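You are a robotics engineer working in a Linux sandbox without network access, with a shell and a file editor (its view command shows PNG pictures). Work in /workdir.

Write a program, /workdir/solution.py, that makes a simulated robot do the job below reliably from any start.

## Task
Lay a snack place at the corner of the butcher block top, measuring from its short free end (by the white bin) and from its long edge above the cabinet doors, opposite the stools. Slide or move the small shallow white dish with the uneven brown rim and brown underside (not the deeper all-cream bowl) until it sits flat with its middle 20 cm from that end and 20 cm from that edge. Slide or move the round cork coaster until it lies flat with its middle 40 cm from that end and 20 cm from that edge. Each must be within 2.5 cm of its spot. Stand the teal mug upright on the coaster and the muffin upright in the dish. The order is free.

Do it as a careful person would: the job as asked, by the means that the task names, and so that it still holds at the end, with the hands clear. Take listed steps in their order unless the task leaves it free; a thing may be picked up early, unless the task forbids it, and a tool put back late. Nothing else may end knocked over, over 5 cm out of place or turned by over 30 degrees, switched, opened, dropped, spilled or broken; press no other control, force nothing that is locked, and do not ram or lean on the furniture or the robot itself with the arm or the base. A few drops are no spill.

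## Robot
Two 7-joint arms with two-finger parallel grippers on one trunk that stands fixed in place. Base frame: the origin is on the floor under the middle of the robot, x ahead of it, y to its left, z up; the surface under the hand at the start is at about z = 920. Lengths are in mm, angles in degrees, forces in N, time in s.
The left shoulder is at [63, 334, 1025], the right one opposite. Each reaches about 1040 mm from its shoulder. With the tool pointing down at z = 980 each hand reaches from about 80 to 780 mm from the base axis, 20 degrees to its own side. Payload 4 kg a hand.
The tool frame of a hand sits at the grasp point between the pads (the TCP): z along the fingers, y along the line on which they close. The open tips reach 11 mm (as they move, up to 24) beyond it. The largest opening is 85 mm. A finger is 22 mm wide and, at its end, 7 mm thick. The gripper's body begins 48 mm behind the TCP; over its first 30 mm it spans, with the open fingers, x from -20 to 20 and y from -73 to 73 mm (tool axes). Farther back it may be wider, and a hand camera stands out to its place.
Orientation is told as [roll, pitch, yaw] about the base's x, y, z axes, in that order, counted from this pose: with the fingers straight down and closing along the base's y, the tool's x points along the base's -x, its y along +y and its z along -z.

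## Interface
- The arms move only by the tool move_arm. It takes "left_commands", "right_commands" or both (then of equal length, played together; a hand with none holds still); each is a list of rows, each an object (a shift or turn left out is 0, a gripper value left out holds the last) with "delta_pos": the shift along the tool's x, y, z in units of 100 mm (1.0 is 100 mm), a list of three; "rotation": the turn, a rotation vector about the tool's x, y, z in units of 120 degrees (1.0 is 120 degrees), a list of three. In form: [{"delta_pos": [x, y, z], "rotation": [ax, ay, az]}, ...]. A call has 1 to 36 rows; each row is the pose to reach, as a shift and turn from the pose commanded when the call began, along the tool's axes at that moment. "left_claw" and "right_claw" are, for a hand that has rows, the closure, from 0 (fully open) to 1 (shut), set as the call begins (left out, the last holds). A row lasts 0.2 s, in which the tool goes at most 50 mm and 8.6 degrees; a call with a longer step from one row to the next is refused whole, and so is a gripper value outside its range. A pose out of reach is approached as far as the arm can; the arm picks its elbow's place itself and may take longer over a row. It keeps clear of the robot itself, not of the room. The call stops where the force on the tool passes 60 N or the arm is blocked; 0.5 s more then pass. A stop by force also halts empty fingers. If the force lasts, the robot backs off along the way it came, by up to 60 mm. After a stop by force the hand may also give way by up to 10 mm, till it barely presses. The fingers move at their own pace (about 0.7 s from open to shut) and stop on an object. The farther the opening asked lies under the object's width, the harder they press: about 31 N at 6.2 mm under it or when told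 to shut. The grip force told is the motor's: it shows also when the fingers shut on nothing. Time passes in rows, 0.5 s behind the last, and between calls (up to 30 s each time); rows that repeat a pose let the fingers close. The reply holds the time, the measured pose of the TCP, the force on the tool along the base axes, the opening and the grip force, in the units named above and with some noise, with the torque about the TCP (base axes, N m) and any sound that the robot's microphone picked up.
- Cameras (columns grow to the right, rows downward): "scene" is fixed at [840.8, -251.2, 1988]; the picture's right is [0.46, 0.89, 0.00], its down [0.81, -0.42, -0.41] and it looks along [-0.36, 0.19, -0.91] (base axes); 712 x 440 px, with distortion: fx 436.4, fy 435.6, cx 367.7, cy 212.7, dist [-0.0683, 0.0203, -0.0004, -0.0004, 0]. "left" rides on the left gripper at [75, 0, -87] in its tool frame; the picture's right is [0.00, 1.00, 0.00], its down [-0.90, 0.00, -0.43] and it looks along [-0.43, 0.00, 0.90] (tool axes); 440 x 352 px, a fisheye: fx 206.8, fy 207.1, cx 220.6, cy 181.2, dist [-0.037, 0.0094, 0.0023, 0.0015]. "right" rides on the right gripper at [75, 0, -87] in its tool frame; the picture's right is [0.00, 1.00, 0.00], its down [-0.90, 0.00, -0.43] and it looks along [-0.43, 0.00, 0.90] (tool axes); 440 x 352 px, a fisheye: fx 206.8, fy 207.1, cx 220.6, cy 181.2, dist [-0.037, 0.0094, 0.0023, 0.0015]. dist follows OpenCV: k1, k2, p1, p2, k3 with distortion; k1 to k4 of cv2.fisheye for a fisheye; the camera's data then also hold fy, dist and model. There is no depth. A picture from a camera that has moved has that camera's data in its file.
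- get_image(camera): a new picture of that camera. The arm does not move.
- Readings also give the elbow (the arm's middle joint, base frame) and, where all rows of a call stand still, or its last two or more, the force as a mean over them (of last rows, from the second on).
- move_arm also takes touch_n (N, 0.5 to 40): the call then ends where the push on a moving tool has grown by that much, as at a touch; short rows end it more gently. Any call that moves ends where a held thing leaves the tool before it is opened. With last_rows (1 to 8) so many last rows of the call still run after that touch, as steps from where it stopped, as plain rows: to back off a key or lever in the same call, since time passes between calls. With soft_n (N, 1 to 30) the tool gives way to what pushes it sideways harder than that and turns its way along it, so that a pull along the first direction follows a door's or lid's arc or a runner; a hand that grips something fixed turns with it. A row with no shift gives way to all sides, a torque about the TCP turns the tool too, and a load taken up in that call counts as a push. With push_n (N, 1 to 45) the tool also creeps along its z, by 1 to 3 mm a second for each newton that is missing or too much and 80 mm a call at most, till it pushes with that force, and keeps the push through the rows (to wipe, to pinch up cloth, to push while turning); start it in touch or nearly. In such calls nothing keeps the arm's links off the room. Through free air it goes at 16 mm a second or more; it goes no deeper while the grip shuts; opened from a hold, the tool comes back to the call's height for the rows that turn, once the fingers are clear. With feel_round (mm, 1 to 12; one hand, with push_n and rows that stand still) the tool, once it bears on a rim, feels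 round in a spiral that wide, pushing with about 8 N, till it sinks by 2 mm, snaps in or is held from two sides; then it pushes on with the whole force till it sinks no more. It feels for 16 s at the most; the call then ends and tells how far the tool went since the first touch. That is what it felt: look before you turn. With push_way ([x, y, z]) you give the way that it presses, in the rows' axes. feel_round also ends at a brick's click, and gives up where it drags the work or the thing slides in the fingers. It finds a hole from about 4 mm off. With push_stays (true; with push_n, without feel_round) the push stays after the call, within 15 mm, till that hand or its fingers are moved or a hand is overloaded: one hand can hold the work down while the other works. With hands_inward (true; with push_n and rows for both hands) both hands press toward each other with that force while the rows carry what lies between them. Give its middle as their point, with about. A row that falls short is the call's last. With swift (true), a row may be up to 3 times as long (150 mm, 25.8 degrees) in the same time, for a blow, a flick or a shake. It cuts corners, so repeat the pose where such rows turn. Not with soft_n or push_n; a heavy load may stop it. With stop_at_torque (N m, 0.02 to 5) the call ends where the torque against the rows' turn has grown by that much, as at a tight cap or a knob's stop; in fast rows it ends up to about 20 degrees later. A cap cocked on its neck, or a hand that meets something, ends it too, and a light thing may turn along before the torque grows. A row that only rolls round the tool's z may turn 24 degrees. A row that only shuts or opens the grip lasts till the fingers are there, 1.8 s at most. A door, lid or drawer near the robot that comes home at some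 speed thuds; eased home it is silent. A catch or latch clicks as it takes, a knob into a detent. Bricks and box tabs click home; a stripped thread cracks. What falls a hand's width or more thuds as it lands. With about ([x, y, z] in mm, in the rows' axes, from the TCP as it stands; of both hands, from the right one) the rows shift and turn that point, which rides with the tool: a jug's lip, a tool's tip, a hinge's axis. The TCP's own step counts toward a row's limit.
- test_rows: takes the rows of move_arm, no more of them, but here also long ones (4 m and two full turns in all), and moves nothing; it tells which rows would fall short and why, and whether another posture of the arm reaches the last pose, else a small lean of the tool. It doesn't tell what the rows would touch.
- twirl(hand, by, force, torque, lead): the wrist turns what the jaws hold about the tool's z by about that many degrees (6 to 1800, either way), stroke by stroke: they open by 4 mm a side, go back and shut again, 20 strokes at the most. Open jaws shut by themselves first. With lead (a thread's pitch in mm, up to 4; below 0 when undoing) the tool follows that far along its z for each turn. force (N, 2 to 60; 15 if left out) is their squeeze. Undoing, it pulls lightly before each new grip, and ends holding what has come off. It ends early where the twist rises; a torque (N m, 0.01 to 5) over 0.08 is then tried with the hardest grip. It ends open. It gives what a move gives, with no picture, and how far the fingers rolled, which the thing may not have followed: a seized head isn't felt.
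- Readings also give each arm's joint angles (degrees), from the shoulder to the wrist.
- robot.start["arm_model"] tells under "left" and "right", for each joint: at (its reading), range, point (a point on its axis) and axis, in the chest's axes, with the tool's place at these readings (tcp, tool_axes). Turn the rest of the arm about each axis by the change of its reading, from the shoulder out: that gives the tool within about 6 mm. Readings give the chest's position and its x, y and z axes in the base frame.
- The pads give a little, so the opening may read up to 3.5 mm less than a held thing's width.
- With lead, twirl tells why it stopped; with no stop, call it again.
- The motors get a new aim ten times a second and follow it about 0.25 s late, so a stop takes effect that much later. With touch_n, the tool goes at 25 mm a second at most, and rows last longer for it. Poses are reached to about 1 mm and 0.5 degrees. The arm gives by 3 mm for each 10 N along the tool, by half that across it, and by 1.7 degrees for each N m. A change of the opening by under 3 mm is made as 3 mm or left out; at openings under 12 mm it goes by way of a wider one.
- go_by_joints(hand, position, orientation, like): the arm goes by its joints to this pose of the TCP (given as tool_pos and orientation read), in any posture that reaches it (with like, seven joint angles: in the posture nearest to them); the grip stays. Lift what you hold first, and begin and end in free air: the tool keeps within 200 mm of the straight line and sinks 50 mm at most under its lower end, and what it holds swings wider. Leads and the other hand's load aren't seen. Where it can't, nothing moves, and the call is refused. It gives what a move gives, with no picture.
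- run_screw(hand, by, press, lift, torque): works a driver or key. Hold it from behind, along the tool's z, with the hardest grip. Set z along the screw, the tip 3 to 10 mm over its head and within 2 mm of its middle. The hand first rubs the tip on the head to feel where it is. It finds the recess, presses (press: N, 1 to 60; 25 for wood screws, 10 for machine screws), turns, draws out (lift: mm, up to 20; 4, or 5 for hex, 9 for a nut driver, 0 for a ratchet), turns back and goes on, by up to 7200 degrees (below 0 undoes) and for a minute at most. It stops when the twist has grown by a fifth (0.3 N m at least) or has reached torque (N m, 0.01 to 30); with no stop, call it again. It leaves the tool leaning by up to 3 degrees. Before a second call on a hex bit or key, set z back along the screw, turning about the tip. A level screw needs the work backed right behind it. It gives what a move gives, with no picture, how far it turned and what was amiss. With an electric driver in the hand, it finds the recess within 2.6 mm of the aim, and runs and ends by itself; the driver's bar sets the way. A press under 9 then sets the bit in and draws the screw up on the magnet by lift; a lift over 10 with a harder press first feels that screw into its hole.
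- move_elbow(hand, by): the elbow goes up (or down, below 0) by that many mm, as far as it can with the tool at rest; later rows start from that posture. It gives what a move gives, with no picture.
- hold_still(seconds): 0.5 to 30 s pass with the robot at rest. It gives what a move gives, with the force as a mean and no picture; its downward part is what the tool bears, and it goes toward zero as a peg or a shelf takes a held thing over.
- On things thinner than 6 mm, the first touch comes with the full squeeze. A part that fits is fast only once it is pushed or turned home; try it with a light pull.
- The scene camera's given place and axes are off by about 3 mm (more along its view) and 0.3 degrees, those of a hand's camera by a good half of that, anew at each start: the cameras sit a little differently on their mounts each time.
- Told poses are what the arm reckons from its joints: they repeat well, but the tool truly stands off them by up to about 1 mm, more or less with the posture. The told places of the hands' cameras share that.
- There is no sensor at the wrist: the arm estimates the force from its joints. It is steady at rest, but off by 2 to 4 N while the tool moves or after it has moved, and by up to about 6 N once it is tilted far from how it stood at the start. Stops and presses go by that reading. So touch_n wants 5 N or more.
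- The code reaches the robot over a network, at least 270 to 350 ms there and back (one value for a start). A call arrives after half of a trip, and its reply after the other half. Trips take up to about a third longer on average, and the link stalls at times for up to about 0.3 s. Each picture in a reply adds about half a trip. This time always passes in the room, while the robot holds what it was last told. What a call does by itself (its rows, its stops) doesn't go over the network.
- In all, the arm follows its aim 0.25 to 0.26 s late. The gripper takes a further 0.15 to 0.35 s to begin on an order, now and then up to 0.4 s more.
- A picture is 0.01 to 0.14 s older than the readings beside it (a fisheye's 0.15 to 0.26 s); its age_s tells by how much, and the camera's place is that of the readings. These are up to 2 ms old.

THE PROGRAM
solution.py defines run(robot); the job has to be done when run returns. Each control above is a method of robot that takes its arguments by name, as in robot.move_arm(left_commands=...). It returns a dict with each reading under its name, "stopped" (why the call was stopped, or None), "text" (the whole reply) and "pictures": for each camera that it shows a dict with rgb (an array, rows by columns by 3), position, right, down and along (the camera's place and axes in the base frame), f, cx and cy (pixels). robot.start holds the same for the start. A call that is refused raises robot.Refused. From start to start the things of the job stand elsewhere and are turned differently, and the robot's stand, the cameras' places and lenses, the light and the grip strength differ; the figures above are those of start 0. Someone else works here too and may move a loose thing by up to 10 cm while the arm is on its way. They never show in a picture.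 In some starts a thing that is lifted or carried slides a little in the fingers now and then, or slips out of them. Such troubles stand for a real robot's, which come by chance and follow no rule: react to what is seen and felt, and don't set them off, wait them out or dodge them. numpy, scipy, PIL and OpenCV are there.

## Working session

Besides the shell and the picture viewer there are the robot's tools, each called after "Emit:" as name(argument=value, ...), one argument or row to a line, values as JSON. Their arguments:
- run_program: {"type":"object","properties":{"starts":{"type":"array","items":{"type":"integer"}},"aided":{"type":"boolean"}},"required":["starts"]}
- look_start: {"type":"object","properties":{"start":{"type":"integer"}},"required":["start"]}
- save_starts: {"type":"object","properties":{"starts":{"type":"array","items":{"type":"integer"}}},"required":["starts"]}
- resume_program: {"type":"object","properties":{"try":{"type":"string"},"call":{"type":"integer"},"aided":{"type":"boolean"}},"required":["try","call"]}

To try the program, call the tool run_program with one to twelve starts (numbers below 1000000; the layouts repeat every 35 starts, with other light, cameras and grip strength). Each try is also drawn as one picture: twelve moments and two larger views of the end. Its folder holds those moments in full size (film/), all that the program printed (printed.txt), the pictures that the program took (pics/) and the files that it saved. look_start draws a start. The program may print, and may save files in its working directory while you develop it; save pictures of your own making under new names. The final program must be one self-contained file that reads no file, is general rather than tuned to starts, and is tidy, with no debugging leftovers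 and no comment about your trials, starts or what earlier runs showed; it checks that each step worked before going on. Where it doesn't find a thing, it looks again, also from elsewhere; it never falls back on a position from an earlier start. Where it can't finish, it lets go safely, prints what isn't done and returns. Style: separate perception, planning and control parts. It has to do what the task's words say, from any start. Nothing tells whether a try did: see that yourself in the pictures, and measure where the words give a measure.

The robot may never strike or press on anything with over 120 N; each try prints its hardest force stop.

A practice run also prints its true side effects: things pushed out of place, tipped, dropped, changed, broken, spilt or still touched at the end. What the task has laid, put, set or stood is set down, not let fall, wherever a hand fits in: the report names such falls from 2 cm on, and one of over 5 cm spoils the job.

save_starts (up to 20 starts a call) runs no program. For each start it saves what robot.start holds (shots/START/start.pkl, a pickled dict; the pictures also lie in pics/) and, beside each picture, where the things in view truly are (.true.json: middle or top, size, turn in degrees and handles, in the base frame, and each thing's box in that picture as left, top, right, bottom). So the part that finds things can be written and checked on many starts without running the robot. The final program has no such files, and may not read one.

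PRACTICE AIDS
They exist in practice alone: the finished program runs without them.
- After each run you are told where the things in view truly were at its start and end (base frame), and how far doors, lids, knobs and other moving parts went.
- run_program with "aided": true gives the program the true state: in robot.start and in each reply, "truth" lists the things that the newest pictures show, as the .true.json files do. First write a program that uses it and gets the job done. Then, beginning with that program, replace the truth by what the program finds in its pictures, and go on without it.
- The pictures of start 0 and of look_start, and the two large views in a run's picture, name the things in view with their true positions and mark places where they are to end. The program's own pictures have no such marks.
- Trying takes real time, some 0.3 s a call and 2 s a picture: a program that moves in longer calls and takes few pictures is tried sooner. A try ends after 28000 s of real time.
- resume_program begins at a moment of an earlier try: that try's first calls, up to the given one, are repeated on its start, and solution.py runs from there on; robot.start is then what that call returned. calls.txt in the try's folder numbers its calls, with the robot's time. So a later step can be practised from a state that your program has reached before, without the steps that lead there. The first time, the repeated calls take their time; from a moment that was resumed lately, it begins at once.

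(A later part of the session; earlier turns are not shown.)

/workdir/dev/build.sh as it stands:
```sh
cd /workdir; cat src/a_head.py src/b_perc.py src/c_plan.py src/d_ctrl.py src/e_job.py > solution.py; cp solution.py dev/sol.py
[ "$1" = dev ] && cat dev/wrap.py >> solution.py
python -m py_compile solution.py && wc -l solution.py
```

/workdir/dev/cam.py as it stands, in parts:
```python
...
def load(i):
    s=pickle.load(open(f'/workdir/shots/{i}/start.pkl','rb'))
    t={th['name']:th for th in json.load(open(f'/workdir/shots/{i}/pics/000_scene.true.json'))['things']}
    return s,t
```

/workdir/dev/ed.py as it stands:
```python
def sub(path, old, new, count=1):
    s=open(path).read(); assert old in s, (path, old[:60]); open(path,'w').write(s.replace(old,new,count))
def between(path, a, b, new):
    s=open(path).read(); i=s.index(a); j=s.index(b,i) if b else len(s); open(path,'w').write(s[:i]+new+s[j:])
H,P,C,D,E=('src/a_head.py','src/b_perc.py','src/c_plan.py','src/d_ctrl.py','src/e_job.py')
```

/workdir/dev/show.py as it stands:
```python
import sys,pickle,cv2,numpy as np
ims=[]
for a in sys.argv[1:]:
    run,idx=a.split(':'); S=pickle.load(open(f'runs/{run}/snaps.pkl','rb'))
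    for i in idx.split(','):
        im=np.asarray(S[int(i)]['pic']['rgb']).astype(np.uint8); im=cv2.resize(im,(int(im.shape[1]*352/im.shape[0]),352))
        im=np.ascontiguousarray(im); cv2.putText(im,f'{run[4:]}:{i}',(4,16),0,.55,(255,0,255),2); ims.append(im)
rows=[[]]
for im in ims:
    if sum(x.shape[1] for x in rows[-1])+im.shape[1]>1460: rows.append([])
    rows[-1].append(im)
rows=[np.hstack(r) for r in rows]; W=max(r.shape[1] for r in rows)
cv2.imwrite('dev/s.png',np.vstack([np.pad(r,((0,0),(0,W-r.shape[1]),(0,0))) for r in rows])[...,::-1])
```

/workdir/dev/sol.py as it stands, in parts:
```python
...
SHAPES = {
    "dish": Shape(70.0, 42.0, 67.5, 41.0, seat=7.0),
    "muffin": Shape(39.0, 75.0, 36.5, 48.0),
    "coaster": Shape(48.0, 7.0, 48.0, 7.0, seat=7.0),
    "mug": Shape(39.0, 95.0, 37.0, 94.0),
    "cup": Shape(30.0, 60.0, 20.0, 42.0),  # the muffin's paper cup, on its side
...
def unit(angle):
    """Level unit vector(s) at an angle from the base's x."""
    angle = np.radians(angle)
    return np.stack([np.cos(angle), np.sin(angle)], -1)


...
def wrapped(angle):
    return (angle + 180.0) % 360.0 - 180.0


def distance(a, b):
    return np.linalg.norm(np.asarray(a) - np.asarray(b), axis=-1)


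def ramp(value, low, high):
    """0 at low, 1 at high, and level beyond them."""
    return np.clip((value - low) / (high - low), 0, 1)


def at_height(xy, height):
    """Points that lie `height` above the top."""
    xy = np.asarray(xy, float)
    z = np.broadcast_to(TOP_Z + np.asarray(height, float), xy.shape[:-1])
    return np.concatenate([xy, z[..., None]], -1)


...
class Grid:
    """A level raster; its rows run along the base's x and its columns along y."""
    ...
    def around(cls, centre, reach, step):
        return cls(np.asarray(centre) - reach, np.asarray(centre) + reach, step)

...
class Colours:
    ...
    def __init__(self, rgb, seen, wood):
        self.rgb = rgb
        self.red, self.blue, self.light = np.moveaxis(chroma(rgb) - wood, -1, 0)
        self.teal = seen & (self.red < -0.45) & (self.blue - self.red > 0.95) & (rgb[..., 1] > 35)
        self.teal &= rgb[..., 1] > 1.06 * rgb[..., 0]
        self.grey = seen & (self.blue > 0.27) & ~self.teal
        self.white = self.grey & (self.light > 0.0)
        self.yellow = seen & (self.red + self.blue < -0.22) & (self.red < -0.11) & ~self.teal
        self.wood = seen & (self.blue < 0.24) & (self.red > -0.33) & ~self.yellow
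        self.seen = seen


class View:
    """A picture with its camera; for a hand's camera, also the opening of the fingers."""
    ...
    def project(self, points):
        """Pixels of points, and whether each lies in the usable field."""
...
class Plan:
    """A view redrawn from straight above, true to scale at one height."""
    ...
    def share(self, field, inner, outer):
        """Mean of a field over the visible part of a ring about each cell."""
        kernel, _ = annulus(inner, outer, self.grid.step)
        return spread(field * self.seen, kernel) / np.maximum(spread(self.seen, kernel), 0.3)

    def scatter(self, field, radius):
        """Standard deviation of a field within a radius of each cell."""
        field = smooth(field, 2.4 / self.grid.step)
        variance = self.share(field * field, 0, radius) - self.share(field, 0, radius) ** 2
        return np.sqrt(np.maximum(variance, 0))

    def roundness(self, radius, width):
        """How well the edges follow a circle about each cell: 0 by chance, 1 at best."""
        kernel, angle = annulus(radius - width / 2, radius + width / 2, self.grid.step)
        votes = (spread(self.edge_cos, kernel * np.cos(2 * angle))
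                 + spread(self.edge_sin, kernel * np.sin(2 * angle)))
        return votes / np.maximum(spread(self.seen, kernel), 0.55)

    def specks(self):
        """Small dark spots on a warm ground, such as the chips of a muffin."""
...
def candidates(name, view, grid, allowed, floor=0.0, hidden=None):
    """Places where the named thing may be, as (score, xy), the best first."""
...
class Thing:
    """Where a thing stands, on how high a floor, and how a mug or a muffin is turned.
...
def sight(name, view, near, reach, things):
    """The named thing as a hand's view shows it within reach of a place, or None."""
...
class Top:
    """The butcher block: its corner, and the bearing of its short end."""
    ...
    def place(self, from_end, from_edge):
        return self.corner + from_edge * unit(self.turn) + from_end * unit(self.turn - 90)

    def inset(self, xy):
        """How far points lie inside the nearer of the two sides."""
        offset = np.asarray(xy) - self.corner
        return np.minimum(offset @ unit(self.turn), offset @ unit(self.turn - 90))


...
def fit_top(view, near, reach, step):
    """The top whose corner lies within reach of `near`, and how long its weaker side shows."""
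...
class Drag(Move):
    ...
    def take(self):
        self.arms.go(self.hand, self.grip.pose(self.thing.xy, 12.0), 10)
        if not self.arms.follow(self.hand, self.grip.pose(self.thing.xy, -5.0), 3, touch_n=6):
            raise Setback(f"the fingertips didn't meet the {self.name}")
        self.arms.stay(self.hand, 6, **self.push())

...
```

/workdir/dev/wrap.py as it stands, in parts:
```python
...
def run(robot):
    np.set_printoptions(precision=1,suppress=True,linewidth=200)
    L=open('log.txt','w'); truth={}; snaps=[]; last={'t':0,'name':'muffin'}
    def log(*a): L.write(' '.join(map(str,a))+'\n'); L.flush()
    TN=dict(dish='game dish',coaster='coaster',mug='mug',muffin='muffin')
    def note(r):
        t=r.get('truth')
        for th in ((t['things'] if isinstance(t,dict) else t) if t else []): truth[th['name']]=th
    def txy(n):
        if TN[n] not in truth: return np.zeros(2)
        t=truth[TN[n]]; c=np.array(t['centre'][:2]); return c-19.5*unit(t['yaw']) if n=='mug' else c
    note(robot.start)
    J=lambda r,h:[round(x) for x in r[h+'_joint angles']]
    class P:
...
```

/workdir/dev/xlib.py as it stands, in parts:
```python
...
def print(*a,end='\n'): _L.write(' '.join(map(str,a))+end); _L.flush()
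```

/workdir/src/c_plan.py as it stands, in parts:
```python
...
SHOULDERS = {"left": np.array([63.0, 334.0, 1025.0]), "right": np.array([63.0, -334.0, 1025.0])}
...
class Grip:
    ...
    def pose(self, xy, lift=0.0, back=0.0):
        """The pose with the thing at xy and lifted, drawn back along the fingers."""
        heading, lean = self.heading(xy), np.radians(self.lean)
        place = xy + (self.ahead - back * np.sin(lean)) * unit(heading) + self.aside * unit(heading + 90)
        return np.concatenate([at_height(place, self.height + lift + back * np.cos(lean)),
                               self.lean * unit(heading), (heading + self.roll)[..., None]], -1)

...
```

View /workdir/dev/s.png

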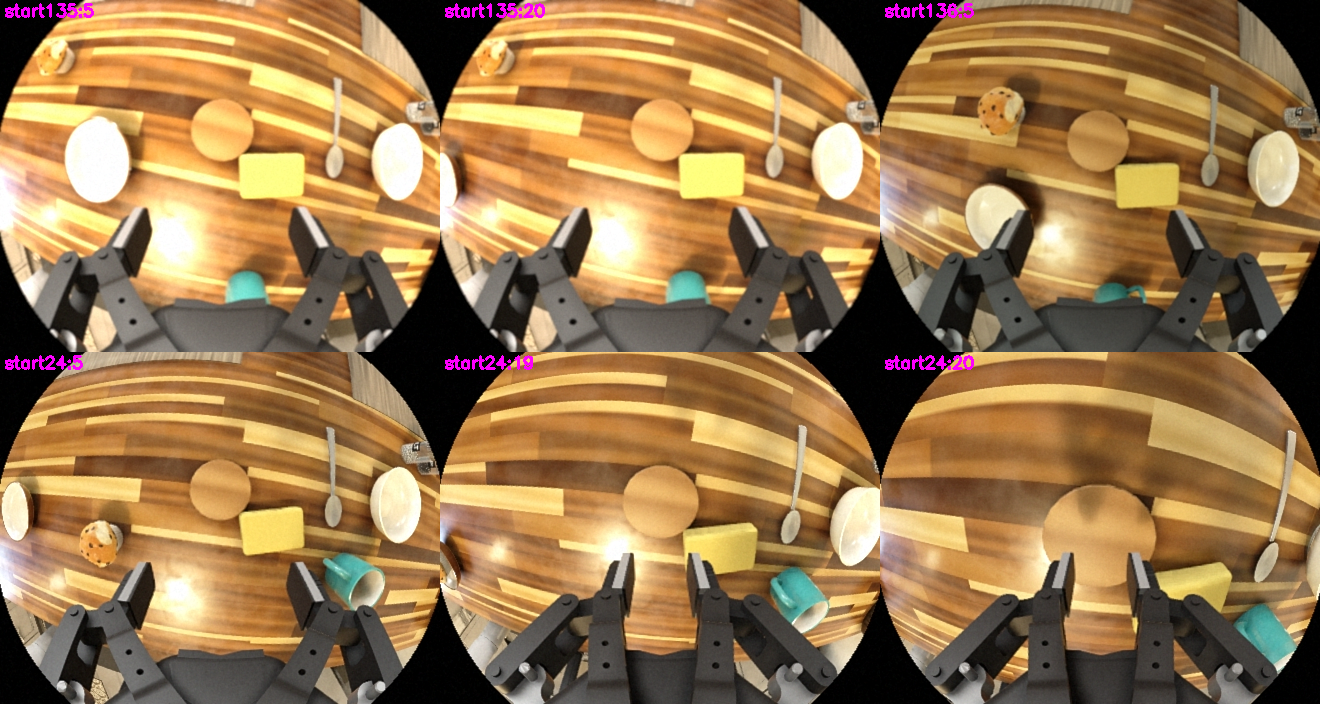

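```bash
cd /workdir; cat > dev/c1.py <<'EOF'
import sys,pickle; sys.path.insert(0,'dev'); from sol import *
np.set_printoptions(precision=2,suppress=True,linewidth=200)
for a in sys.argv[1:]:
    run,idx=a.split(':'); S=pickle.load(open(f'runs/{run}/snaps.pkl','rb'))
    for i in idx.split(','):
        s=S[int(i)]; v=View(s['pic'],s['opening']); xy=np.array(s['truth']['coaster']['centre'][:2])
        g=Grid.around(xy,100,2.); p=Plan(v,g,7.); t=p.colours; line=max(2,1.3*p.grain)
        r=p.roundness(48,line); m=distance(g.xy,xy)<12; c=np.unravel_index((r*m).argmax(),r.shape)
        print(a,i,'wood',v.wood,'rgb',t.rgb[c],'round',r[c].round(2),'woodshare',p.share(t.wood,0,43)[c].round(2),'yellow',p.share(t.yellow,0,43)[c].round(2),'specks',p.share(p.specks(),0,32)[c].round(3),'scat',p.scatter(t.red,40)[c].round(3),'light',p.share(t.light,0,40)[c].round(2),'red',p.share(t.red,0,40)[c].round(2),'blue',p.share(t.blue,0,40)[c].round(2))
EOF
python dev/c1.py 034_start135:5,20 034_start136:5 034_start24:5,19,20; ls shots | wc -l; ls runs | sed 's/_start.*//' | sort | uniq -c | tr '\n' ' '; ls runs/*/snaps.pkl | wc -l; du -sh runs; nproc; free -g
```

```text
034_start135:5,20 5 wood [ 0.39 -0.63  5.  ] rgb [251.28 175.45  88.29] round 0.87 woodshare 0.99 yellow 0.01 specks -0.0 scat 0.076 light 0.34 red -0.17 blue 0.03
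034_start135:5,20 20 wood [ 0.39 -0.63  4.94] rgb [245.53 170.62  89.83] round 0.87 woodshare 1.0 yellow 0.0 specks 0.0 scat 0.064 light 0.32 red -0.11 blue 0.04
034_start136:5 5 wood [ 0.36 -0.65  4.68] rgb [174.29 123.35  60.6 ] round 0.83 woodshare 1.0 yellow 0.0 specks 0.0 scat 0.027 light 0.28 red -0.06 blue 0.03
034_start24:5,19,20 5 wood [ 0.36 -0.6   4.84] rgb [198.25 136.03  70.03] round 0.79 woodshare 1.0 yellow -0.0 specks -0.0 scat 0.028 light 0.25 red -0.05 blue 0.02
034_start24:5,19,20 19 wood [ 0.35 -0.59  4.87] rgb [219.73 166.44  94.38] round 0.65 woodshare 1.0 yellow 0.0 specks 0.0 scat 0.033 light 0.28 red -0.07 blue 0.06
034_start24:5,19,20 20 wood [ 0.34 -0.57  4.77] rgb [207.53 156.82  92.15] round 0.51 woodshare 1.0 yellow 0.0 specks 0.0 scat 0.032 light 0.35 red -0.07 blue 0.06
80
      1 003       1 004      10 005       8 006       8 009       6 010       4 011       1 012      12 013      12 014       1 015       1 016       1 017       1 018       1 019       8 020       1 021       1 022      12 023       1 024       1 025      10 026      12 027       1 028       1 029       4 030       4 031       4 032       6 033      12 034 111
3.4G	runs
2
               total        used        free      shared  buff/cache   available
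Mem:               3           0           3           0           0           3
Swap:              0           0           0
```

```bash
cd /workdir; cat > dev/c2.py <<'EOF'
import sys,pickle,glob; sys.path.insert(0,'dev'); from sol import *
np.set_printoptions(precision=2,suppress=True,linewidth=200)
R={'scene':[],'left':[],'right':[]}
for f in sorted(glob.glob('shots/*/start.pkl'),key=lambda f:int(f.split('/')[1])):
    s=pickle.load(open(f,'rb'))
    for c,p in s['pictures'].items(): R[c].append([int(f.split('/')[1]),*View(p).wood])
for c,r in R.items():
    r=np.array(r); print(c,len(r)); 
    for k,n in enumerate(('red','blue','light')): print('  ',n,np.percentile(r[:,k+1],[0,5,25,50,75,95,100]))
seen={}
for f in sorted(glob.glob('runs/0[23][03479]_*/snaps.pkl')):
    st=f.split('start')[1].split('/')[0]
    S=pickle.load(open(f,'rb'))
    out=[]
    for c in R:
        w=[View(s['pic']).wood for s in S if s['cam']==c]
        out.append(np.median(w,0) if w else np.zeros(3))
    print(f.split('/')[1],*out)
EOF
python dev/c2.py
```

```text
scene 80
   red [0.31 0.31 0.35 0.36 0.39 0.41 0.42]
   blue [-0.72 -0.69 -0.66 -0.64 -0.6  -0.56 -0.52]
   light [4.38 4.49 4.55 4.63 4.69 4.75 4.84]
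left 80
   red [0.28 0.3  0.34 0.36 0.38 0.4  0.42]
   blue [-0.73 -0.69 -0.65 -0.62 -0.58 -0.54 -0.51]
   light [4.5  4.54 4.61 4.67 4.74 4.82 5.04]
right 80
   red [0.27 0.34 0.36 0.38 0.4  0.43 0.45]
   blue [-0.71 -0.68 -0.65 -0.62 -0.6  -0.55 -0.52]
   light [4.25 4.43 4.52 4.6  4.68 4.79 4.87]
020_start1 [ 0.37 -0.66  4.75] [ 0.38 -0.64  4.71] [ 0.36 -0.61  4.58]
020_start19 [ 0.38 -0.63  4.66] [ 0.36 -0.6   4.69] [ 0.33 -0.59  4.7 ]
020_start22 [ 0.37 -0.62  4.8 ] [ 0.36 -0.6   4.76] [ 0.36 -0.55  4.8 ]
020_start28 [ 0.31 -0.55  4.77] [ 0.33 -0.49  4.85] [ 0.34 -0.51  4.83]
020_start3 [ 0.42 -0.6   4.64] [ 0.37 -0.58  4.66] [ 0.37 -0.58  4.66]
020_start43 [ 0.41 -0.67  4.56] [ 0.32 -0.58  4.69] [ 0.35 -0.6   4.58]
020_start5 [ 0.36 -0.64  4.62] [ 0.33 -0.61  4.64] [ 0.4  -0.64  4.51]
020_start8 [ 0.38 -0.69  4.62] [ 0.37 -0.62  4.66] [0. 0. 0.]
023_start10 [ 0.37 -0.62  4.74] [ 0.4  -0.61  4.65] [ 0.36 -0.59  4.84]
023_start11 [ 0.36 -0.65  4.62] [ 0.36 -0.67  4.7 ] [ 0.39 -0.67  4.77]
023_start12 [ 0.38 -0.67  4.7 ] [ 0.37 -0.64  4.66] [ 0.37 -0.62  4.68]
023_start13 [ 0.37 -0.62  4.68] [ 0.38 -0.61  4.69] [ 0.37 -0.59  4.76]
023_start14 [ 0.32 -0.66  4.62] [ 0.34 -0.66  4.76] [ 0.37 -0.66  4.67]
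023_start19 [ 0.37 -0.62  4.66] [ 0.36 -0.6   4.71] [ 0.33 -0.6   4.68]
023_start2 [ 0.34 -0.62  4.65] [ 0.32 -0.59  4.71] [ 0.33 -0.56  4.74]
023_start4 [ 0.4  -0.64  4.54] [ 0.4  -0.61  4.72] [ 0.35 -0.55  4.63]
023_start6 [ 0.37 -0.68  4.62] [ 0.35 -0.67  4.56] [ 0.35 -0.65  4.61]
023_start7 [ 0.34 -0.55  4.84] [ 0.35 -0.56  4.85] [ 0.33 -0.5   4.85]
023_start8 [ 0.38 -0.69  4.62] [ 0.38 -0.61  4.66] [ 0.4  -0.64  4.65]
023_start9 [ 0.36 -0.66  4.66] [ 0.34 -0.65  4.7 ] [ 0.36 -0.65  4.55]
027_start100 [ 0.37 -0.69  4.62] [ 0.35 -0.69  4.69] [ 0.33 -0.62  4.53]
027_start101 [ 0.38 -0.6   4.82] [ 0.37 -0.6   4.7 ] [ 0.38 -0.6   4.62]
027_start102 [ 0.42 -0.69  4.56] [ 0.38 -0.66  4.45] [ 0.41 -0.67  4.49]
027_start103 [ 0.39 -0.63  4.63] [ 0.35 -0.6   4.77] [ 0.37 -0.57  4.71]
027_start104 [ 0.28 -0.6   4.7 ] [ 0.37 -0.62  4.62] [ 0.38 -0.59  4.68]
027_start120 [ 0.37 -0.6   4.78] [ 0.37 -0.6   4.82] [ 0.39 -0.62  4.74]
027_start121 [ 0.37 -0.64  4.67] [ 0.33 -0.61  4.69] [ 0.35 -0.63  4.63]
027_start122 [ 0.37 -0.65  4.61] [ 0.37 -0.64  4.75] [ 0.41 -0.66  4.58]
027_start123 [ 0.44 -0.65  4.52] [ 0.37 -0.6   4.72] [ 0.41 -0.59  4.7 ]
027_start125 [ 0.47 -0.69  4.53] [ 0.41 -0.65  4.72] [ 0.4  -0.63  4.63]
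027_start130 [ 0.41 -0.69  4.49] [ 0.4  -0.6   4.77] [ 0.4  -0.63  4.49]
027_start2 [ 0.34 -0.62  4.65] [ 0.32 -0.59  4.71] [ 0.33 -0.56  4.73]
030_start101 [ 0.38 -0.6   4.82] [ 0.36 -0.59  4.72] [ 0.39 -0.6   4.63]
030_start104 [ 0.28 -0.6   4.7 ] [ 0.37 -0.64  4.61] [ 0.37 -0.57  4.74]
030_start125 [ 0.47 -0.69  4.53] [ 0.4  -0.66  4.7 ] [ 0.39 -0.64  4.67]
030_start13 [ 0.37 -0.62  4.68] [ 0.38 -0.62  4.66] [ 0.38 -0.61  4.73]
033_start12 [ 0.38 -0.67  4.71] [ 0.37 -0.64  4.66] [ 0.37 -0.63  4.71]
033_start14 [ 0.32 -0.66  4.62] [ 0.34 -0.66  4.77] [ 0.36 -0.64  4.75]
033_start24 [ 0.33 -0.61  4.69] [ 0.38 -0.59  4.81] [ 0.36 -0.61  4.74]
033_start26 [ 0.42 -0.67  4.62] [ 0.41 -0.65  4.65] [ 0.37 -0.57  4.7 ]
033_start27 [ 0.36 -0.62  4.73] [ 0.37 -0.61  4.71] [ 0.36 -0.57  4.68]
033_start30 [ 0.36 -0.65  4.73] [ 0.37 -0.65  4.74] [ 0.34 -0.6   4.52]
034_start10 [ 0.38 -0.62  4.74] [ 0.4  -0.61  4.7 ] [ 0.37 -0.59  4.82]
034_start102 [ 0.41 -0.69  4.57] [ 0.38 -0.67  4.44] [ 0.41 -0.63  4.49]
034_start130 [ 0.41 -0.69  4.49] [ 0.39 -0.62  4.73] [ 0.4  -0.63  4.52]
034_start131 [ 0.41 -0.64  4.52] [ 0.38 -0.62  4.8 ] [ 0.35 -0.59  4.63]
034_start132 [ 0.37 -0.68  4.51] [ 0.38 -0.67  4.71] [ 0.38 -0.65  4.53]
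034_start133 [ 0.34 -0.66  4.47] [ 0.35 -0.67  4.53] [ 0.35 -0.65  4.61]
034_start134 [ 0.39 -0.63  4.75] [ 0.39 -0.61  4.72] [ 0.39 -0.59  4.67]
034_start135 [ 0.38 -0.68  4.7 ] [ 0.34 -0.68  4.6 ] [ 0.41 -0.66  4.91]
034_start136 [ 0.37 -0.67  4.58] [ 0.37 -0.63  4.67] [ 0.36 -0.65  4.65]
034_start137 [ 0.36 -0.57  4.62] [ 0.36 -0.6   4.73] [ 0.31 -0.56  4.77]
034_start19 [ 0.37 -0.62  4.66] [ 0.37 -0.6   4.71] [ 0.33 -0.59  4.74]
034_start24 [ 0.33 -0.61  4.69] [ 0.38 -0.61  4.81] [ 0.36 -0.6   4.77]
```

```bash
cd /workdir; cat > dev/c3.py <<'EOF'
# collects the views in which the program looked for a thing (from the logs), with the truth
import sys,pickle,glob,re; sys.path.insert(0,'dev'); from sol import *
TN=dict(dish='game dish',coaster='coaster',mug='mug',muffin='muffin')
def txy(t,n): c=np.array(t['centre'][:2]); return c-19.5*unit(t['yaw']) if n=='mug' else c
rng=np.random.default_rng(0); D={n:[] for n in TN}; SC=[]
for f in sorted(glob.glob('runs/02[37]_*/snaps.pkl')+glob.glob('runs/034_*/snaps.pkl')):
    S=pickle.load(open(f,'rb')); run=f.split('/')[1]; cur=None; got={n:[] for n in TN}
    for l in open(f.replace('snaps.pkl','log.txt')):
        m=re.match(r'\s+#\d+ picture (\w+) (\d+)',l)
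        if m: cur=int(m[2]); continue
        m=re.match(r'cand (\w+) ',l)
        if m and m[1] in TN and S[cur]['cam']!='scene' and TN[m[1]] in S[cur]['truth'] and cur not in got[m[1]]:
            n=m[1]; s=S[cur]; t=s['truth'][TN[n]]; v=View(s['pic'],s['opening']); xy=txy(t,n)
            px,ok=v.project(at_height(xy,SHAPES[n].ring_height))
            if t['tilt']<6 and distance(px,v.centre)<110 and distance(xy,v.position[:2])<260:
                if n=='coaster' and s['truth']['mug']['centre'][2]>972: continue
                got[n].append(cur)
    for n in TN:
        for i in rng.permutation(got[n])[:4]:
            s=S[i]; p=dict(s['pic']); p['rgb']=np.asarray(p['rgb'],np.uint8)
            D[n].append(dict(tag=f'{run}:{i}',pic=p,opening=s['opening'],things={k:(txy(s['truth'][TN[k]],k),s['truth'][TN[k]]['yaw']) for k in TN if TN[k] in s['truth']}))
pickle.dump(D,open('dev/hv.pkl','wb')); print({n:len(v) for n,v in D.items()})
EOF
python dev/c3.py
cat > dev/c4.py <<'EOF'
import sys,pickle; sys.path.insert(0,'dev'); import sol; from sol import *
from multiprocessing import Pool
cv2.setNumThreads(1)
D=pickle.load(open('dev/hv.pkl','rb'))
def aug(pic,level,cast=(0,0),blur=0,noise=0,seed=0):
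    w=View(pic).wood; rgb=np.asarray(pic['rgb'],np.float32)
    g=np.exp((level-w[2]) if level else 0)*np.exp([cast[0],0,cast[1]]); rgb=rgb*g
    if blur: rgb=cv2.GaussianBlur(rgb.astype(np.float32),(0,0),blur)
    if noise: rgb=rgb+np.random.default_rng(seed).normal(0,noise,rgb.shape)
    p=dict(pic); p['rgb']=np.clip(rgb,0,255).round(); return p
def one(a):
    n,i,kw=a; d=D[n][i]; v=View(aug(d['pic'],**kw),d['opening']); xy=d['things'][n][0]
    things={k:Thing(p,0.,y) for k,(p,y) in d['things'].items() if k!=n}
    log=[]; o=sol.candidates
    def c(*a,**k): r=o(*a,**k); log.append((a[0],r)); return r
    sol.candidates=c
    try: t=sol.sight(n,v,xy+[5,-4],30,things)
    finally: sol.candidates=o
    sc=max([s for s,p in log[0][1] if distance(p,xy)<16],default=0)
    ok=t is not None and not t.lying and distance(t.xy,xy)<16
    terr=abs(wrapped(t.turn-d['things'][n][1])) if ok and t.turn is not None else np.nan
    return ok,sc,distance(t.xy,xy) if t else np.nan,terr,d['tag']
if __name__=='__main__':
  names=sys.argv[1].split(','); sets=eval(sys.argv[2])
  with Pool(2) as P:
    for n in names:
        for kw in sets:
            R=P.map(one,[(n,i,kw) for i in range(len(D[n]))]); ok=np.array([r[0] for r in R]); sc=np.array([r[1] for r in R]); e=np.array([r[2] for r in R]); te=np.array([r[3] for r in R])
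            print(n,kw,f'{ok.sum()}/{len(ok)}','score',np.percentile(sc,[0,5,25,50]).round(2),'err',np.nanpercentile(e,[50,95,100]).round(1),'turn none',int((np.isnan(te)&ok).sum()) if n=='mug' else '','turnbad',int((te>25).sum()),[r[4] for r in R if not r[0]][:4],flush=True)
EOF
time python dev/c4.py coaster,dish,mug,muffin "[dict(level=l) for l in (0,4.2,4.9,5.05,5.2)]"
```

```text
{'dish': 144, 'coaster': 144, 'mug': 142, 'muffin': 143}
coaster {'level': 0} 140/144 score [0.12 0.58 0.73 0.79] err [2.2 4.1 5.1] turn none  turnbad 0 ['034_start135:41', '034_start135:50', '034_start135:56', '034_start135:20']
coaster {'level': 4.2} 140/144 score [0.14 0.58 0.72 0.79] err [2.1 4.1 5.1] turn none  turnbad 0 ['034_start135:41', '034_start135:50', '034_start135:56', '034_start135:20']
coaster {'level': 4.9} 127/144 score [0.08 0.31 0.68 0.79] err [2.2 4.4 5.8] turn none  turnbad 0 ['023_start11:25', '023_start12:21', '023_start14:25', '023_start8:22']
coaster {'level': 5.05} 5/144 score [0.   0.   0.   0.06] err [2.2 2.2 2.2] turn none  turnbad 0 ['023_start10:5', '023_start10:34', '023_start10:33', '023_start10:32']
coaster {'level': 5.2} 0/144 score [0. 0. 0. 0.] err [nan nan nan] turn none  turnbad 0 ['023_start10:5', '023_start10:34', '023_start10:33', '023_start10:32']
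dish {'level': 0} 143/144 score [0.42 0.65 0.82 0.86] err [2.2 4.4 5.4] turn none  turnbad 0 ['027_start103:7']
dish {'level': 4.2} 143/144 score [0.42 0.66 0.82 0.86] err [2.2 4.1 5.4] turn none  turnbad 0 ['027_start103:7']
dish {'level': 4.9} 142/144 score [0.41 0.63 0.81 0.86] err [2.2 5.  6.3] turn none  turnbad 0 ['027_start103:11', '027_start103:7']
dish {'level': 5.05} 141/144 score [0.35 0.58 0.8  0.84] err [2.2 4.5 6.3] turn none  turnbad 0 ['023_start9:7', '027_start103:11', '027_start103:7']
dish {'level': 5.2} 140/144 score [0.29 0.5  0.71 0.81] err [2.2 5.  5.7] turn none  turnbad 0 ['023_start9:7', '027_start103:11', '027_start103:7', '027_start103:10']
mug {'level': 0} 142/142 score [0.78 0.79 0.81 0.83] err [3.  6.  9.1] turn none 4 turnbad 0 []
mug {'level': 4.2} 142/142 score [0.76 0.77 0.8  0.81] err [2.8 6.  8.1] turn none 5 turnbad 0 []
mug {'level': 4.9} 142/142 score [0.78 0.79 0.82 0.83] err [3.2 6.3 9.1] turn none 4 turnbad 0 []
mug {'level': 5.05} 142/142 score [0.75 0.79 0.81 0.83] err [3.4 6.3 8.1] turn none 5 turnbad 0 []
mug {'level': 5.2} 139/142 score [0.17 0.69 0.76 0.8 ] err [3.2 6.1 7.6] turn none 14 turnbad 0 ['023_start14:4', '034_start135:52', '034_start135:4']
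muffin {'level': 0} 143/143 score [0.54 0.64 0.7  0.74] err [2.2 4.1 4.5] turn none  turnbad 0 []
muffin {'level': 4.2} 143/143 score [0.53 0.62 0.69 0.73] err [2.2 4.1 4.5] turn none  turnbad 0 []
muffin {'level': 4.9} 143/143 score [0.55 0.63 0.7  0.73] err [2.2 4.1 4.5] turn none  turnbad 0 []
muffin {'level': 5.05} 143/143 score [0.55 0.63 0.68 0.72] err [2.  3.6 4.5] turn none  turnbad 0 []
muffin {'level': 5.2} 126/143 score [0.41 0.57 0.65 0.69] err [ 2.   3.6 58.2] turn none  turnbad 0 ['023_start10:44', '023_start12:32', '023_start12:18', '023_start14:36']
numpy/lib/_nanfunctions_impl.py:1406: RuntimeWarning: All-NaN slice encountered
  return _nanquantile_unchecked(

real	2m17.435s
user	4m0.486s
sys	0m22.198s
```

```bash
cd /workdir; python - <<'EOF'
import sys; sys.path.insert(0,'dev')
from ed import *
sub(P,'''        self.teal = seen & (self.red < -0.45)''','''        clipped = ramp(rgb[..., 0], 240, 252) * ramp(abs(self.blue), 0.25, 0.15)
        self.red = self.red + clipped * np.maximum(-0.06 - self.red, 0)  # bright wood runs out of red
        self.teal = seen & (self.red < -0.45)''')
sub(E,'self.grip.pose(self.thing.xy, -5.0), 3, touch_n=6)','self.grip.pose(self.thing.xy, -13.0), 3, touch_n=6)')
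EOF
bash dev/build.sh dev; python dev/c4.py coaster "[dict(level=l) for l in (0,4.9,5.05,5.2)]" 2>&1 | grep -v Warn;  python dev/show.py 027_start103:7,10,11 023_start9:7; grep -E "dish|PRINT" runs/027_start103/log.txt | grep -v '^  #' | cut -c1-200 | head -30
```

```text
1409 solution.py
coaster {'level': 0} 144/144 score [0.49 0.65 0.73 0.8 ] err [2.2 4.5 6.3] turn none  turnbad 0 []
coaster {'level': 4.9} 142/144 score [0.17 0.61 0.73 0.8 ] err [2.2 4.5 6.7] turn none  turnbad 0 ['034_start135:41', '034_start135:56']
coaster {'level': 5.05} 125/144 score [0.   0.12 0.66 0.79] err [2.2 5.1 6.7] turn none  turnbad 0 ['023_start11:24', '023_start11:25', '023_start12:21', '023_start14:25']
coaster {'level': 5.2} 56/144 score [0.   0.   0.   0.28] err [2.9 8.1 8.2] turn none  turnbad 0 ['023_start10:34', '023_start10:33', '023_start11:24', '023_start11:5']
cand dish [(0.95, [1.0, 5.0]), (0.41, [75.0, -847.0]), (0.14, [319.0, -349.0])]
cand dish [(0.82, [1.0, 1.0]), (0.41, [-167.0, -55.0]), (0.09, [73.0, 187.0])]
sight dish [579.8 225.9] err [0.8 0.9] floor 0.0 turn None 147.0
cand dish [(0.81, [1.0, 1.0])]
sight dish [579.8 225.9] err [0.8 0.9] floor 0.0 turn None 147.0
GRIP dish [579.8 225.9] [415.8 209.9] ('left', 22, 0, 90, 0.0, 0.0) rel False
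cand dish [(0.65, [-0.0, -2.0])]
sight dish [578.8 222.9] err [-0.2 -2.1] floor 0.0 turn None 147.0
cand dish [(0.42, [-1.0, -0.0])]
PRINT Looking afresh: the dish is no longer where it was seen.
cand dish [(0.95, [1.0, 5.0]), (0.41, [75.0, -847.0]), (0.14, [319.0, -349.0])]
cand dish [(0.82, [1.0, 1.0]), (0.41, [-169.0, -55.0]), (0.08, [73.0, 187.0])]
sight dish [579.8 225.9] err [0.8 0.9] floor 0.0 turn None 147.0
cand dish [(0.82, [1.0, 1.0])]
sight dish [579.8 225.9] err [0.8 0.9] floor 0.0 turn None 147.0
GRIP dish [579.8 225.9] [415.8 209.9] ('left', 22, 0, 90, 0.0, 0.0) rel False
cand dish [(0.65, [-0.0, -2.0])]
sight dish [578.8 222.9] err [-0.2 -2.1] floor 0.0 turn None 147.0
cand dish [(0.44, [-1.0, -1.0])]
sight dish [577.8 223.9] err [-1.2 -1.1] floor 0.0 turn None 147.0
cand dish [(0.79, [-0.0, -0.0]), (0.07, [94.0, 194.0]), (0.06, [-148.0, -58.0])]
sight dish [419.8 209.9] err [-0.2 -0.1] floor 0.0 turn None 140.0
cand dish [(0.8, [1.0, -0.0])]
sight dish [420.8 209.9] err [ 0.8 -0.1] floor 0.0 turn None 140.0
cand dish [(0.96, [4.0, 4.0]), (0.42, [234.0, -832.0]), (0.14, [478.0, -334.0])]
cand dish [(0.12, [10.0, 10.0])]
cand dish [(0.73, [3.0, 4.0])]
sight dish [422.8 213.9] err [2.8 3.9] floor 0.0 turn None 140.0
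cand dish [(0.9, [4.0, 4.0]), (0.42, [234.0, -832.0]), (0.14, [476.0, -316.0])]
cand dish [(0.9, [4.0, 4.0]), (0.41, [234.0, -832.0]), (0.14, [476.0, -318.0])]
```

View /workdir/dev/s.png

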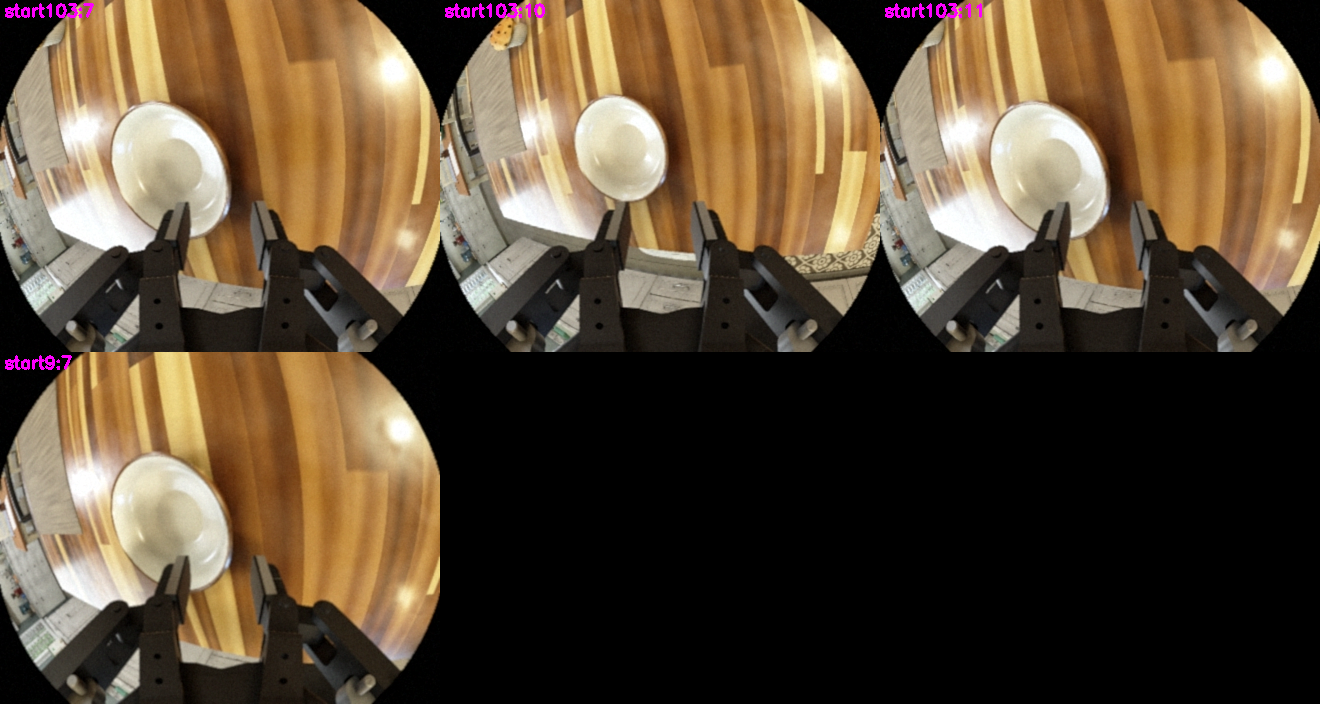

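```bash
cd /workdir; cat > dev/c5.py <<'EOF'
import sys; sys.path.insert(0,'dev'); from c4 import *
np.set_printoptions(precision=2,suppress=True,linewidth=200)
level=float(sys.argv[1]); ims=[]
for i,d in enumerate(D['coaster']):
    r=one(('coaster',i,dict(level=level)))
    if r[0] and r[1]>0.5: continue
    v=View(aug(d['pic'],level),d['opening']); xy=d['things']['coaster'][0]
    g=Grid.around(xy,100,2.); p=Plan(v,g,7.); t=p.colours; line=max(2,1.3*p.grain)
    rr=p.roundness(48,line); m=distance(g.xy,xy)<12; c=np.unravel_index((rr*m).argmax(),rr.shape)
    print(d['tag'],round(r[1],2),'rgb',t.rgb[c].round(),'round',rr[c].round(2),'wood',p.share(t.wood,0,43)[c].round(2),'specks',p.share(p.specks(),0,32)[c].round(3),'scat',p.scatter(t.red,40)[c].round(3),'scatb',p.scatter(t.blue,40)[c].round(3),'light',p.share(t.light,0,40)[c].round(2),'red',p.share(t.red,0,40)[c].round(2),'blue',p.share(t.blue,0,40)[c].round(2))
    ims.append(cv2.resize(t.rgb.astype(np.uint8),(160,160)))
ims+=[np.zeros((160,160,3),np.uint8)]*(-len(ims)%8)
cv2.imwrite('dev/s.png',np.vstack([np.hstack(ims[i:i+8]) for i in range(0,len(ims),8)])[...,::-1])
EOF
python dev/c5.py 5.05
```

```text
023_start11:24 0.3 rgb [255. 191. 107.] round 0.71 wood 0.96 specks 0.0 scat 0.074 scatb 0.05 light 0.37 red -0.1 blue 0.14
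023_start11:25 0.1 rgb [255. 208. 122.] round 0.77 wood 0.97 specks 0.0 scat 0.075 scatb 0.069 light 0.42 red -0.11 blue 0.13
023_start12:21 0.12 rgb [255. 217. 131.] round 0.68 wood 0.98 specks 0.0 scat 0.071 scatb 0.063 light 0.47 red -0.11 blue 0.13
023_start14:25 0 rgb [255. 229. 139.] round 0.69 wood 0.82 specks 0.0 scat 0.107 scatb 0.069 light 0.42 red -0.18 blue 0.17
023_start2:24 0 rgb [255. 231. 150.] round 0.65 wood 0.93 specks 0.001 scat 0.081 scatb 0.058 light 0.43 red -0.15 blue 0.16
023_start6:26 0.28 rgb [255. 197. 109.] round 0.78 wood 0.95 specks -0.0 scat 0.075 scatb 0.042 light 0.44 red -0.1 blue 0.15
023_start7:20 0.49 rgb [255. 216. 144.] round 0.57 wood 0.98 specks 0.0 scat 0.048 scatb 0.061 light 0.39 red -0.07 blue 0.08
023_start8:21 0.16 rgb [255. 196. 117.] round 0.77 wood 0.92 specks 0.0 scat 0.077 scatb 0.073 light 0.36 red -0.1 blue 0.12
023_start8:20 0.38 rgb [255. 198. 116.] round 0.72 wood 0.98 specks 0.0 scat 0.06 scatb 0.054 light 0.39 red -0.09 blue 0.13
023_start8:22 0 rgb [255. 212. 123.] round 0.77 wood 0.83 specks -0.0 scat 0.114 scatb 0.065 light 0.5 red -0.15 blue 0.17
023_start9:19 0.25 rgb [255. 192. 111.] round 0.65 wood 0.94 specks 0.0 scat 0.076 scatb 0.054 light 0.41 red -0.1 blue 0.14
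023_start9:20 0 rgb [255. 223. 138.] round 0.7 wood 0.89 specks 0.0 scat 0.095 scatb 0.076 light 0.49 red -0.14 blue 0.15
027_start100:21 0 rgb [255. 219. 137.] round 0.77 wood 0.92 specks 0.0 scat 0.078 scatb 0.076 light 0.44 red -0.12 blue 0.14
027_start100:20 0.35 rgb [254. 196. 114.] round 0.69 wood 0.95 specks 0.0 scat 0.067 scatb 0.056 light 0.42 red -0.09 blue 0.14
027_start101:25 0.14 rgb [255. 209. 131.] round 0.68 wood 0.99 specks 0.0 scat 0.067 scatb 0.068 light 0.42 red -0.1 blue 0.12
027_start123:24 0.37 rgb [255. 209. 130.] round 0.62 wood 1.0 specks 0.0 scat 0.056 scatb 0.065 light 0.42 red -0.1 blue 0.12
027_start123:23 0.47 rgb [255. 182. 103.] round 0.62 wood 0.99 specks -0.0 scat 0.054 scatb 0.046 light 0.37 red -0.09 blue 0.13
034_start102:19 0.5 rgb [255. 188. 101.] round 0.66 wood 0.98 specks -0.0 scat 0.063 scatb 0.054 light 0.43 red -0.08 blue 0.11
034_start102:20 0.46 rgb [255. 216. 125.] round 0.72 wood 0.99 specks 0.0 scat 0.053 scatb 0.069 light 0.5 red -0.09 blue 0.1
034_start131:30 0 rgb [255. 213. 128.] round 0.69 wood 0.94 specks 0.008 scat 0.084 scatb 0.056 light 0.38 red -0.12 blue 0.14
034_start131:29 0.41 rgb [255. 199. 119.] round 0.75 wood 1.0 specks 0.0 scat 0.063 scatb 0.034 light 0.43 red -0.1 blue 0.15
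034_start132:27 0.31 rgb [255. 188. 101.] round 0.68 wood 0.95 specks -0.0 scat 0.081 scatb 0.05 light 0.41 red -0.1 blue 0.14
034_start135:50 0.26 rgb [255. 205. 118.] round 0.78 wood 0.94 specks 0.0 scat 0.081 scatb 0.042 light 0.42 red -0.1 blue 0.14
```

View /workdir/dev/s.png

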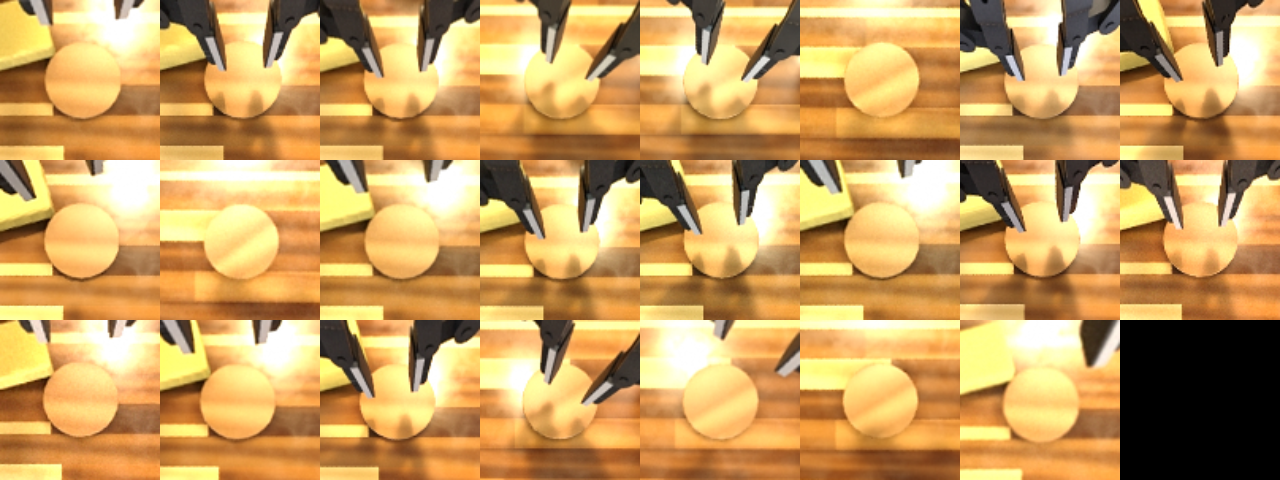

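```bash
cd /workdir; python - <<'EOF'
import sys; sys.path.insert(0,'dev')
from ed import *
sub(P,'ramp(abs(self.blue), 0.25, 0.15)','ramp(self.blue, -0.25, -0.15)')
EOF
bash dev/build.sh dev; python dev/c4.py coaster "[dict(level=l) for l in (0,4.9,5.05,5.2)]" 2>&1 | grep -v Warn; python dev/c5.py 5.05
```

```text
1409 solution.py
coaster {'level': 0} 144/144 score [0.49 0.65 0.73 0.8 ] err [2.2 4.5 6.3] turn none  turnbad 0 []
coaster {'level': 4.9} 142/144 score [0.17 0.65 0.74 0.8 ] err [2.2 4.5 6.3] turn none  turnbad 0 ['034_start135:41', '034_start135:56']
coaster {'level': 5.05} 144/144 score [0.56 0.66 0.74 0.8 ] err [2.2 4.9 6.3] turn none  turnbad 0 []
coaster {'level': 5.2} 137/144 score [0.   0.46 0.69 0.79] err [2.2 5.  6.1] turn none  turnbad 0 ['023_start11:25', '023_start12:21', '023_start14:25', '023_start2:24']Traceback (most recent call last):
  File "/workdir/dev/c5.py", line 13, in <module>
    cv2.imwrite('dev/s.png',np.vstack([np.hstack(ims[i:i+8]) for i in range(0,len(ims),8)])[...,::-1])
                            ~~~~~~~~~^^^^^^^^^^^^^^^^^^^^^^^^^^^^^^^^^^^^^^^^^^^^^^^^^^^^^^
    return _nx.concatenate(arrs, 0, dtype=dtype, casting=casting)
           ~~~~~~~~~~~~~~~^^^^^^^^^^^^^^^^^^^^^^^^^^^^^^^^^^^^^^^
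ValueError: need at least one array to concatenate
```

```bash
cd /workdir; cat > dev/c6.py <<'EOF'
# whole-view searches, corner fits and scene searches under other exposures
import sys,glob,re; sys.path.insert(0,'dev'); from c4 import *
TN=dict(dish='game dish',coaster='coaster',mug='mug',muffin='muffin')
def txy(t,n): c=np.array(t['centre'][:2]); return c-19.5*unit(t['yaw']) if n=='mug' else c
def false(a):
    i,kw=a; d=D['dish'][i]; v=View(aug(d['pic'],**kw),d['opening']); g=Grid.around(d['things']['dish'][0],310,2.)
    out=[]
    for n in TN:
        f=candidates(n,v,g,distance(g.xy,d['things']['dish'][0])<220)
        out.append(max([s for s,p in f if n not in d['things'] or distance(p,d['things'][n][0])>40],default=0))
    return out
C=[];SC=[]
for f in sorted(glob.glob('runs/02[37]_*/snaps.pkl')+glob.glob('runs/034_*/snaps.pkl')):
    S=pickle.load(open(f,'rb'))[:2]
    for s in S: s['pic']['rgb']=np.asarray(s['pic']['rgb'],np.uint8)
    t=S[0]['truth']['butcher block top']; t=t.get('top',t.get('centre')); corner=np.array([t[0]-510,t[1]+730.])
    SC.append((S[0],corner)); C.append((S[1],corner))
def corner(a):
    i,kw=a; s,c=C[i]; t,shown=fit_top(View(aug(s['pic'],**kw),85.),c+[8,-5],160.,2.); return [*(t.corner-c),t.turn,shown]
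def scene(a):
    i,kw=a; s,c=SC[i]; v=View(aug(s['pic'],**kw)); top=Top(c,0.); cs=np.array([top.place(e,d) for e in (-80,1250) for d in (-80,800)]); g=Grid(cs.min(0),cs.max(0),2.)
    out=[]
    for n in TN:
        f=candidates(n,v,g,top.inset(g.xy)>0)[:2]; xy=txy(s['truth'][TN[n]],n)
        out.append(max([sc for sc,p in f if distance(p,xy)<25],default=0))
    return out+[distance(fit_top(v,SHOULDERS['left'][:2]+[200,50],350.,5.)[0].corner,c)]
np.set_printoptions(precision=2,suppress=True,linewidth=200)
with Pool(2) as P:
  for kw in eval(sys.argv[1]):
    print(kw)
    R=np.array(P.map(false,[(i,kw) for i in range(0,144,3)])); print('  false p90',np.percentile(R,90,0),'max',R.max(0))
    R=np.array(P.map(corner,[(i,kw) for i in range(len(C))])); print('  corner mean',R.mean(0),'min',R.min(0),'max',R.max(0))
    R=np.array(P.map(scene,[(i,kw) for i in range(len(SC))])); print('  scene min',R.min(0),'p10',np.percentile(R,10,0),'max',R.max(0),flush=True)
EOF
timeout 570 python dev/c6.py "[dict(level=l) for l in (0,4.2,5.05)]"
```

```text
{'level': 0}
  false p90 [0.27 0.37 0.02 0.28] max [0.41 0.52 0.07 0.34]
  corner mean [  2.15  -4.03  -0.32 243.87] min [  -5.   -164.     -1.      0.03] max [  7.04   4.12   0.   324.99]
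  scene min [0.73 0.79 0.72 0.68 1.58] p10 [0.88 0.81 0.8  0.68 3.45] max [  0.98   0.89   0.91   0.85 467.7 ]
{'level': 4.2}
  false p90 [0.24 0.36 0.02 0.26] max [0.34 0.49 0.07 0.31]
  corner mean [  2.05  -4.08  -0.32 243.08] min [  -3.   -163.92   -1.      0.  ] max [  7.04   4.12   0.   313.1 ]
  scene min [0.75 0.79 0.67 0.67 1.58] p10 [0.88 0.81 0.79 0.68 3.45] max [  0.97   0.89   0.91   0.84 467.7 ]
{'level': 5.05}
  false p90 [0.32 0.37 0.   0.25] max [0.39 0.53 0.18 0.33]
  corner mean [ 41.86  -4.65  -0.24 256.14] min [  -3.   -164.     -1.      0.02] max [123.14   4.12   0.   335.89]
  scene min [0.62 0.79 0.74 0.61 1.58] p10 [0.82 0.8  0.8  0.66 4.74] max [  0.97   0.89   0.92   0.84 467.7 ]
```

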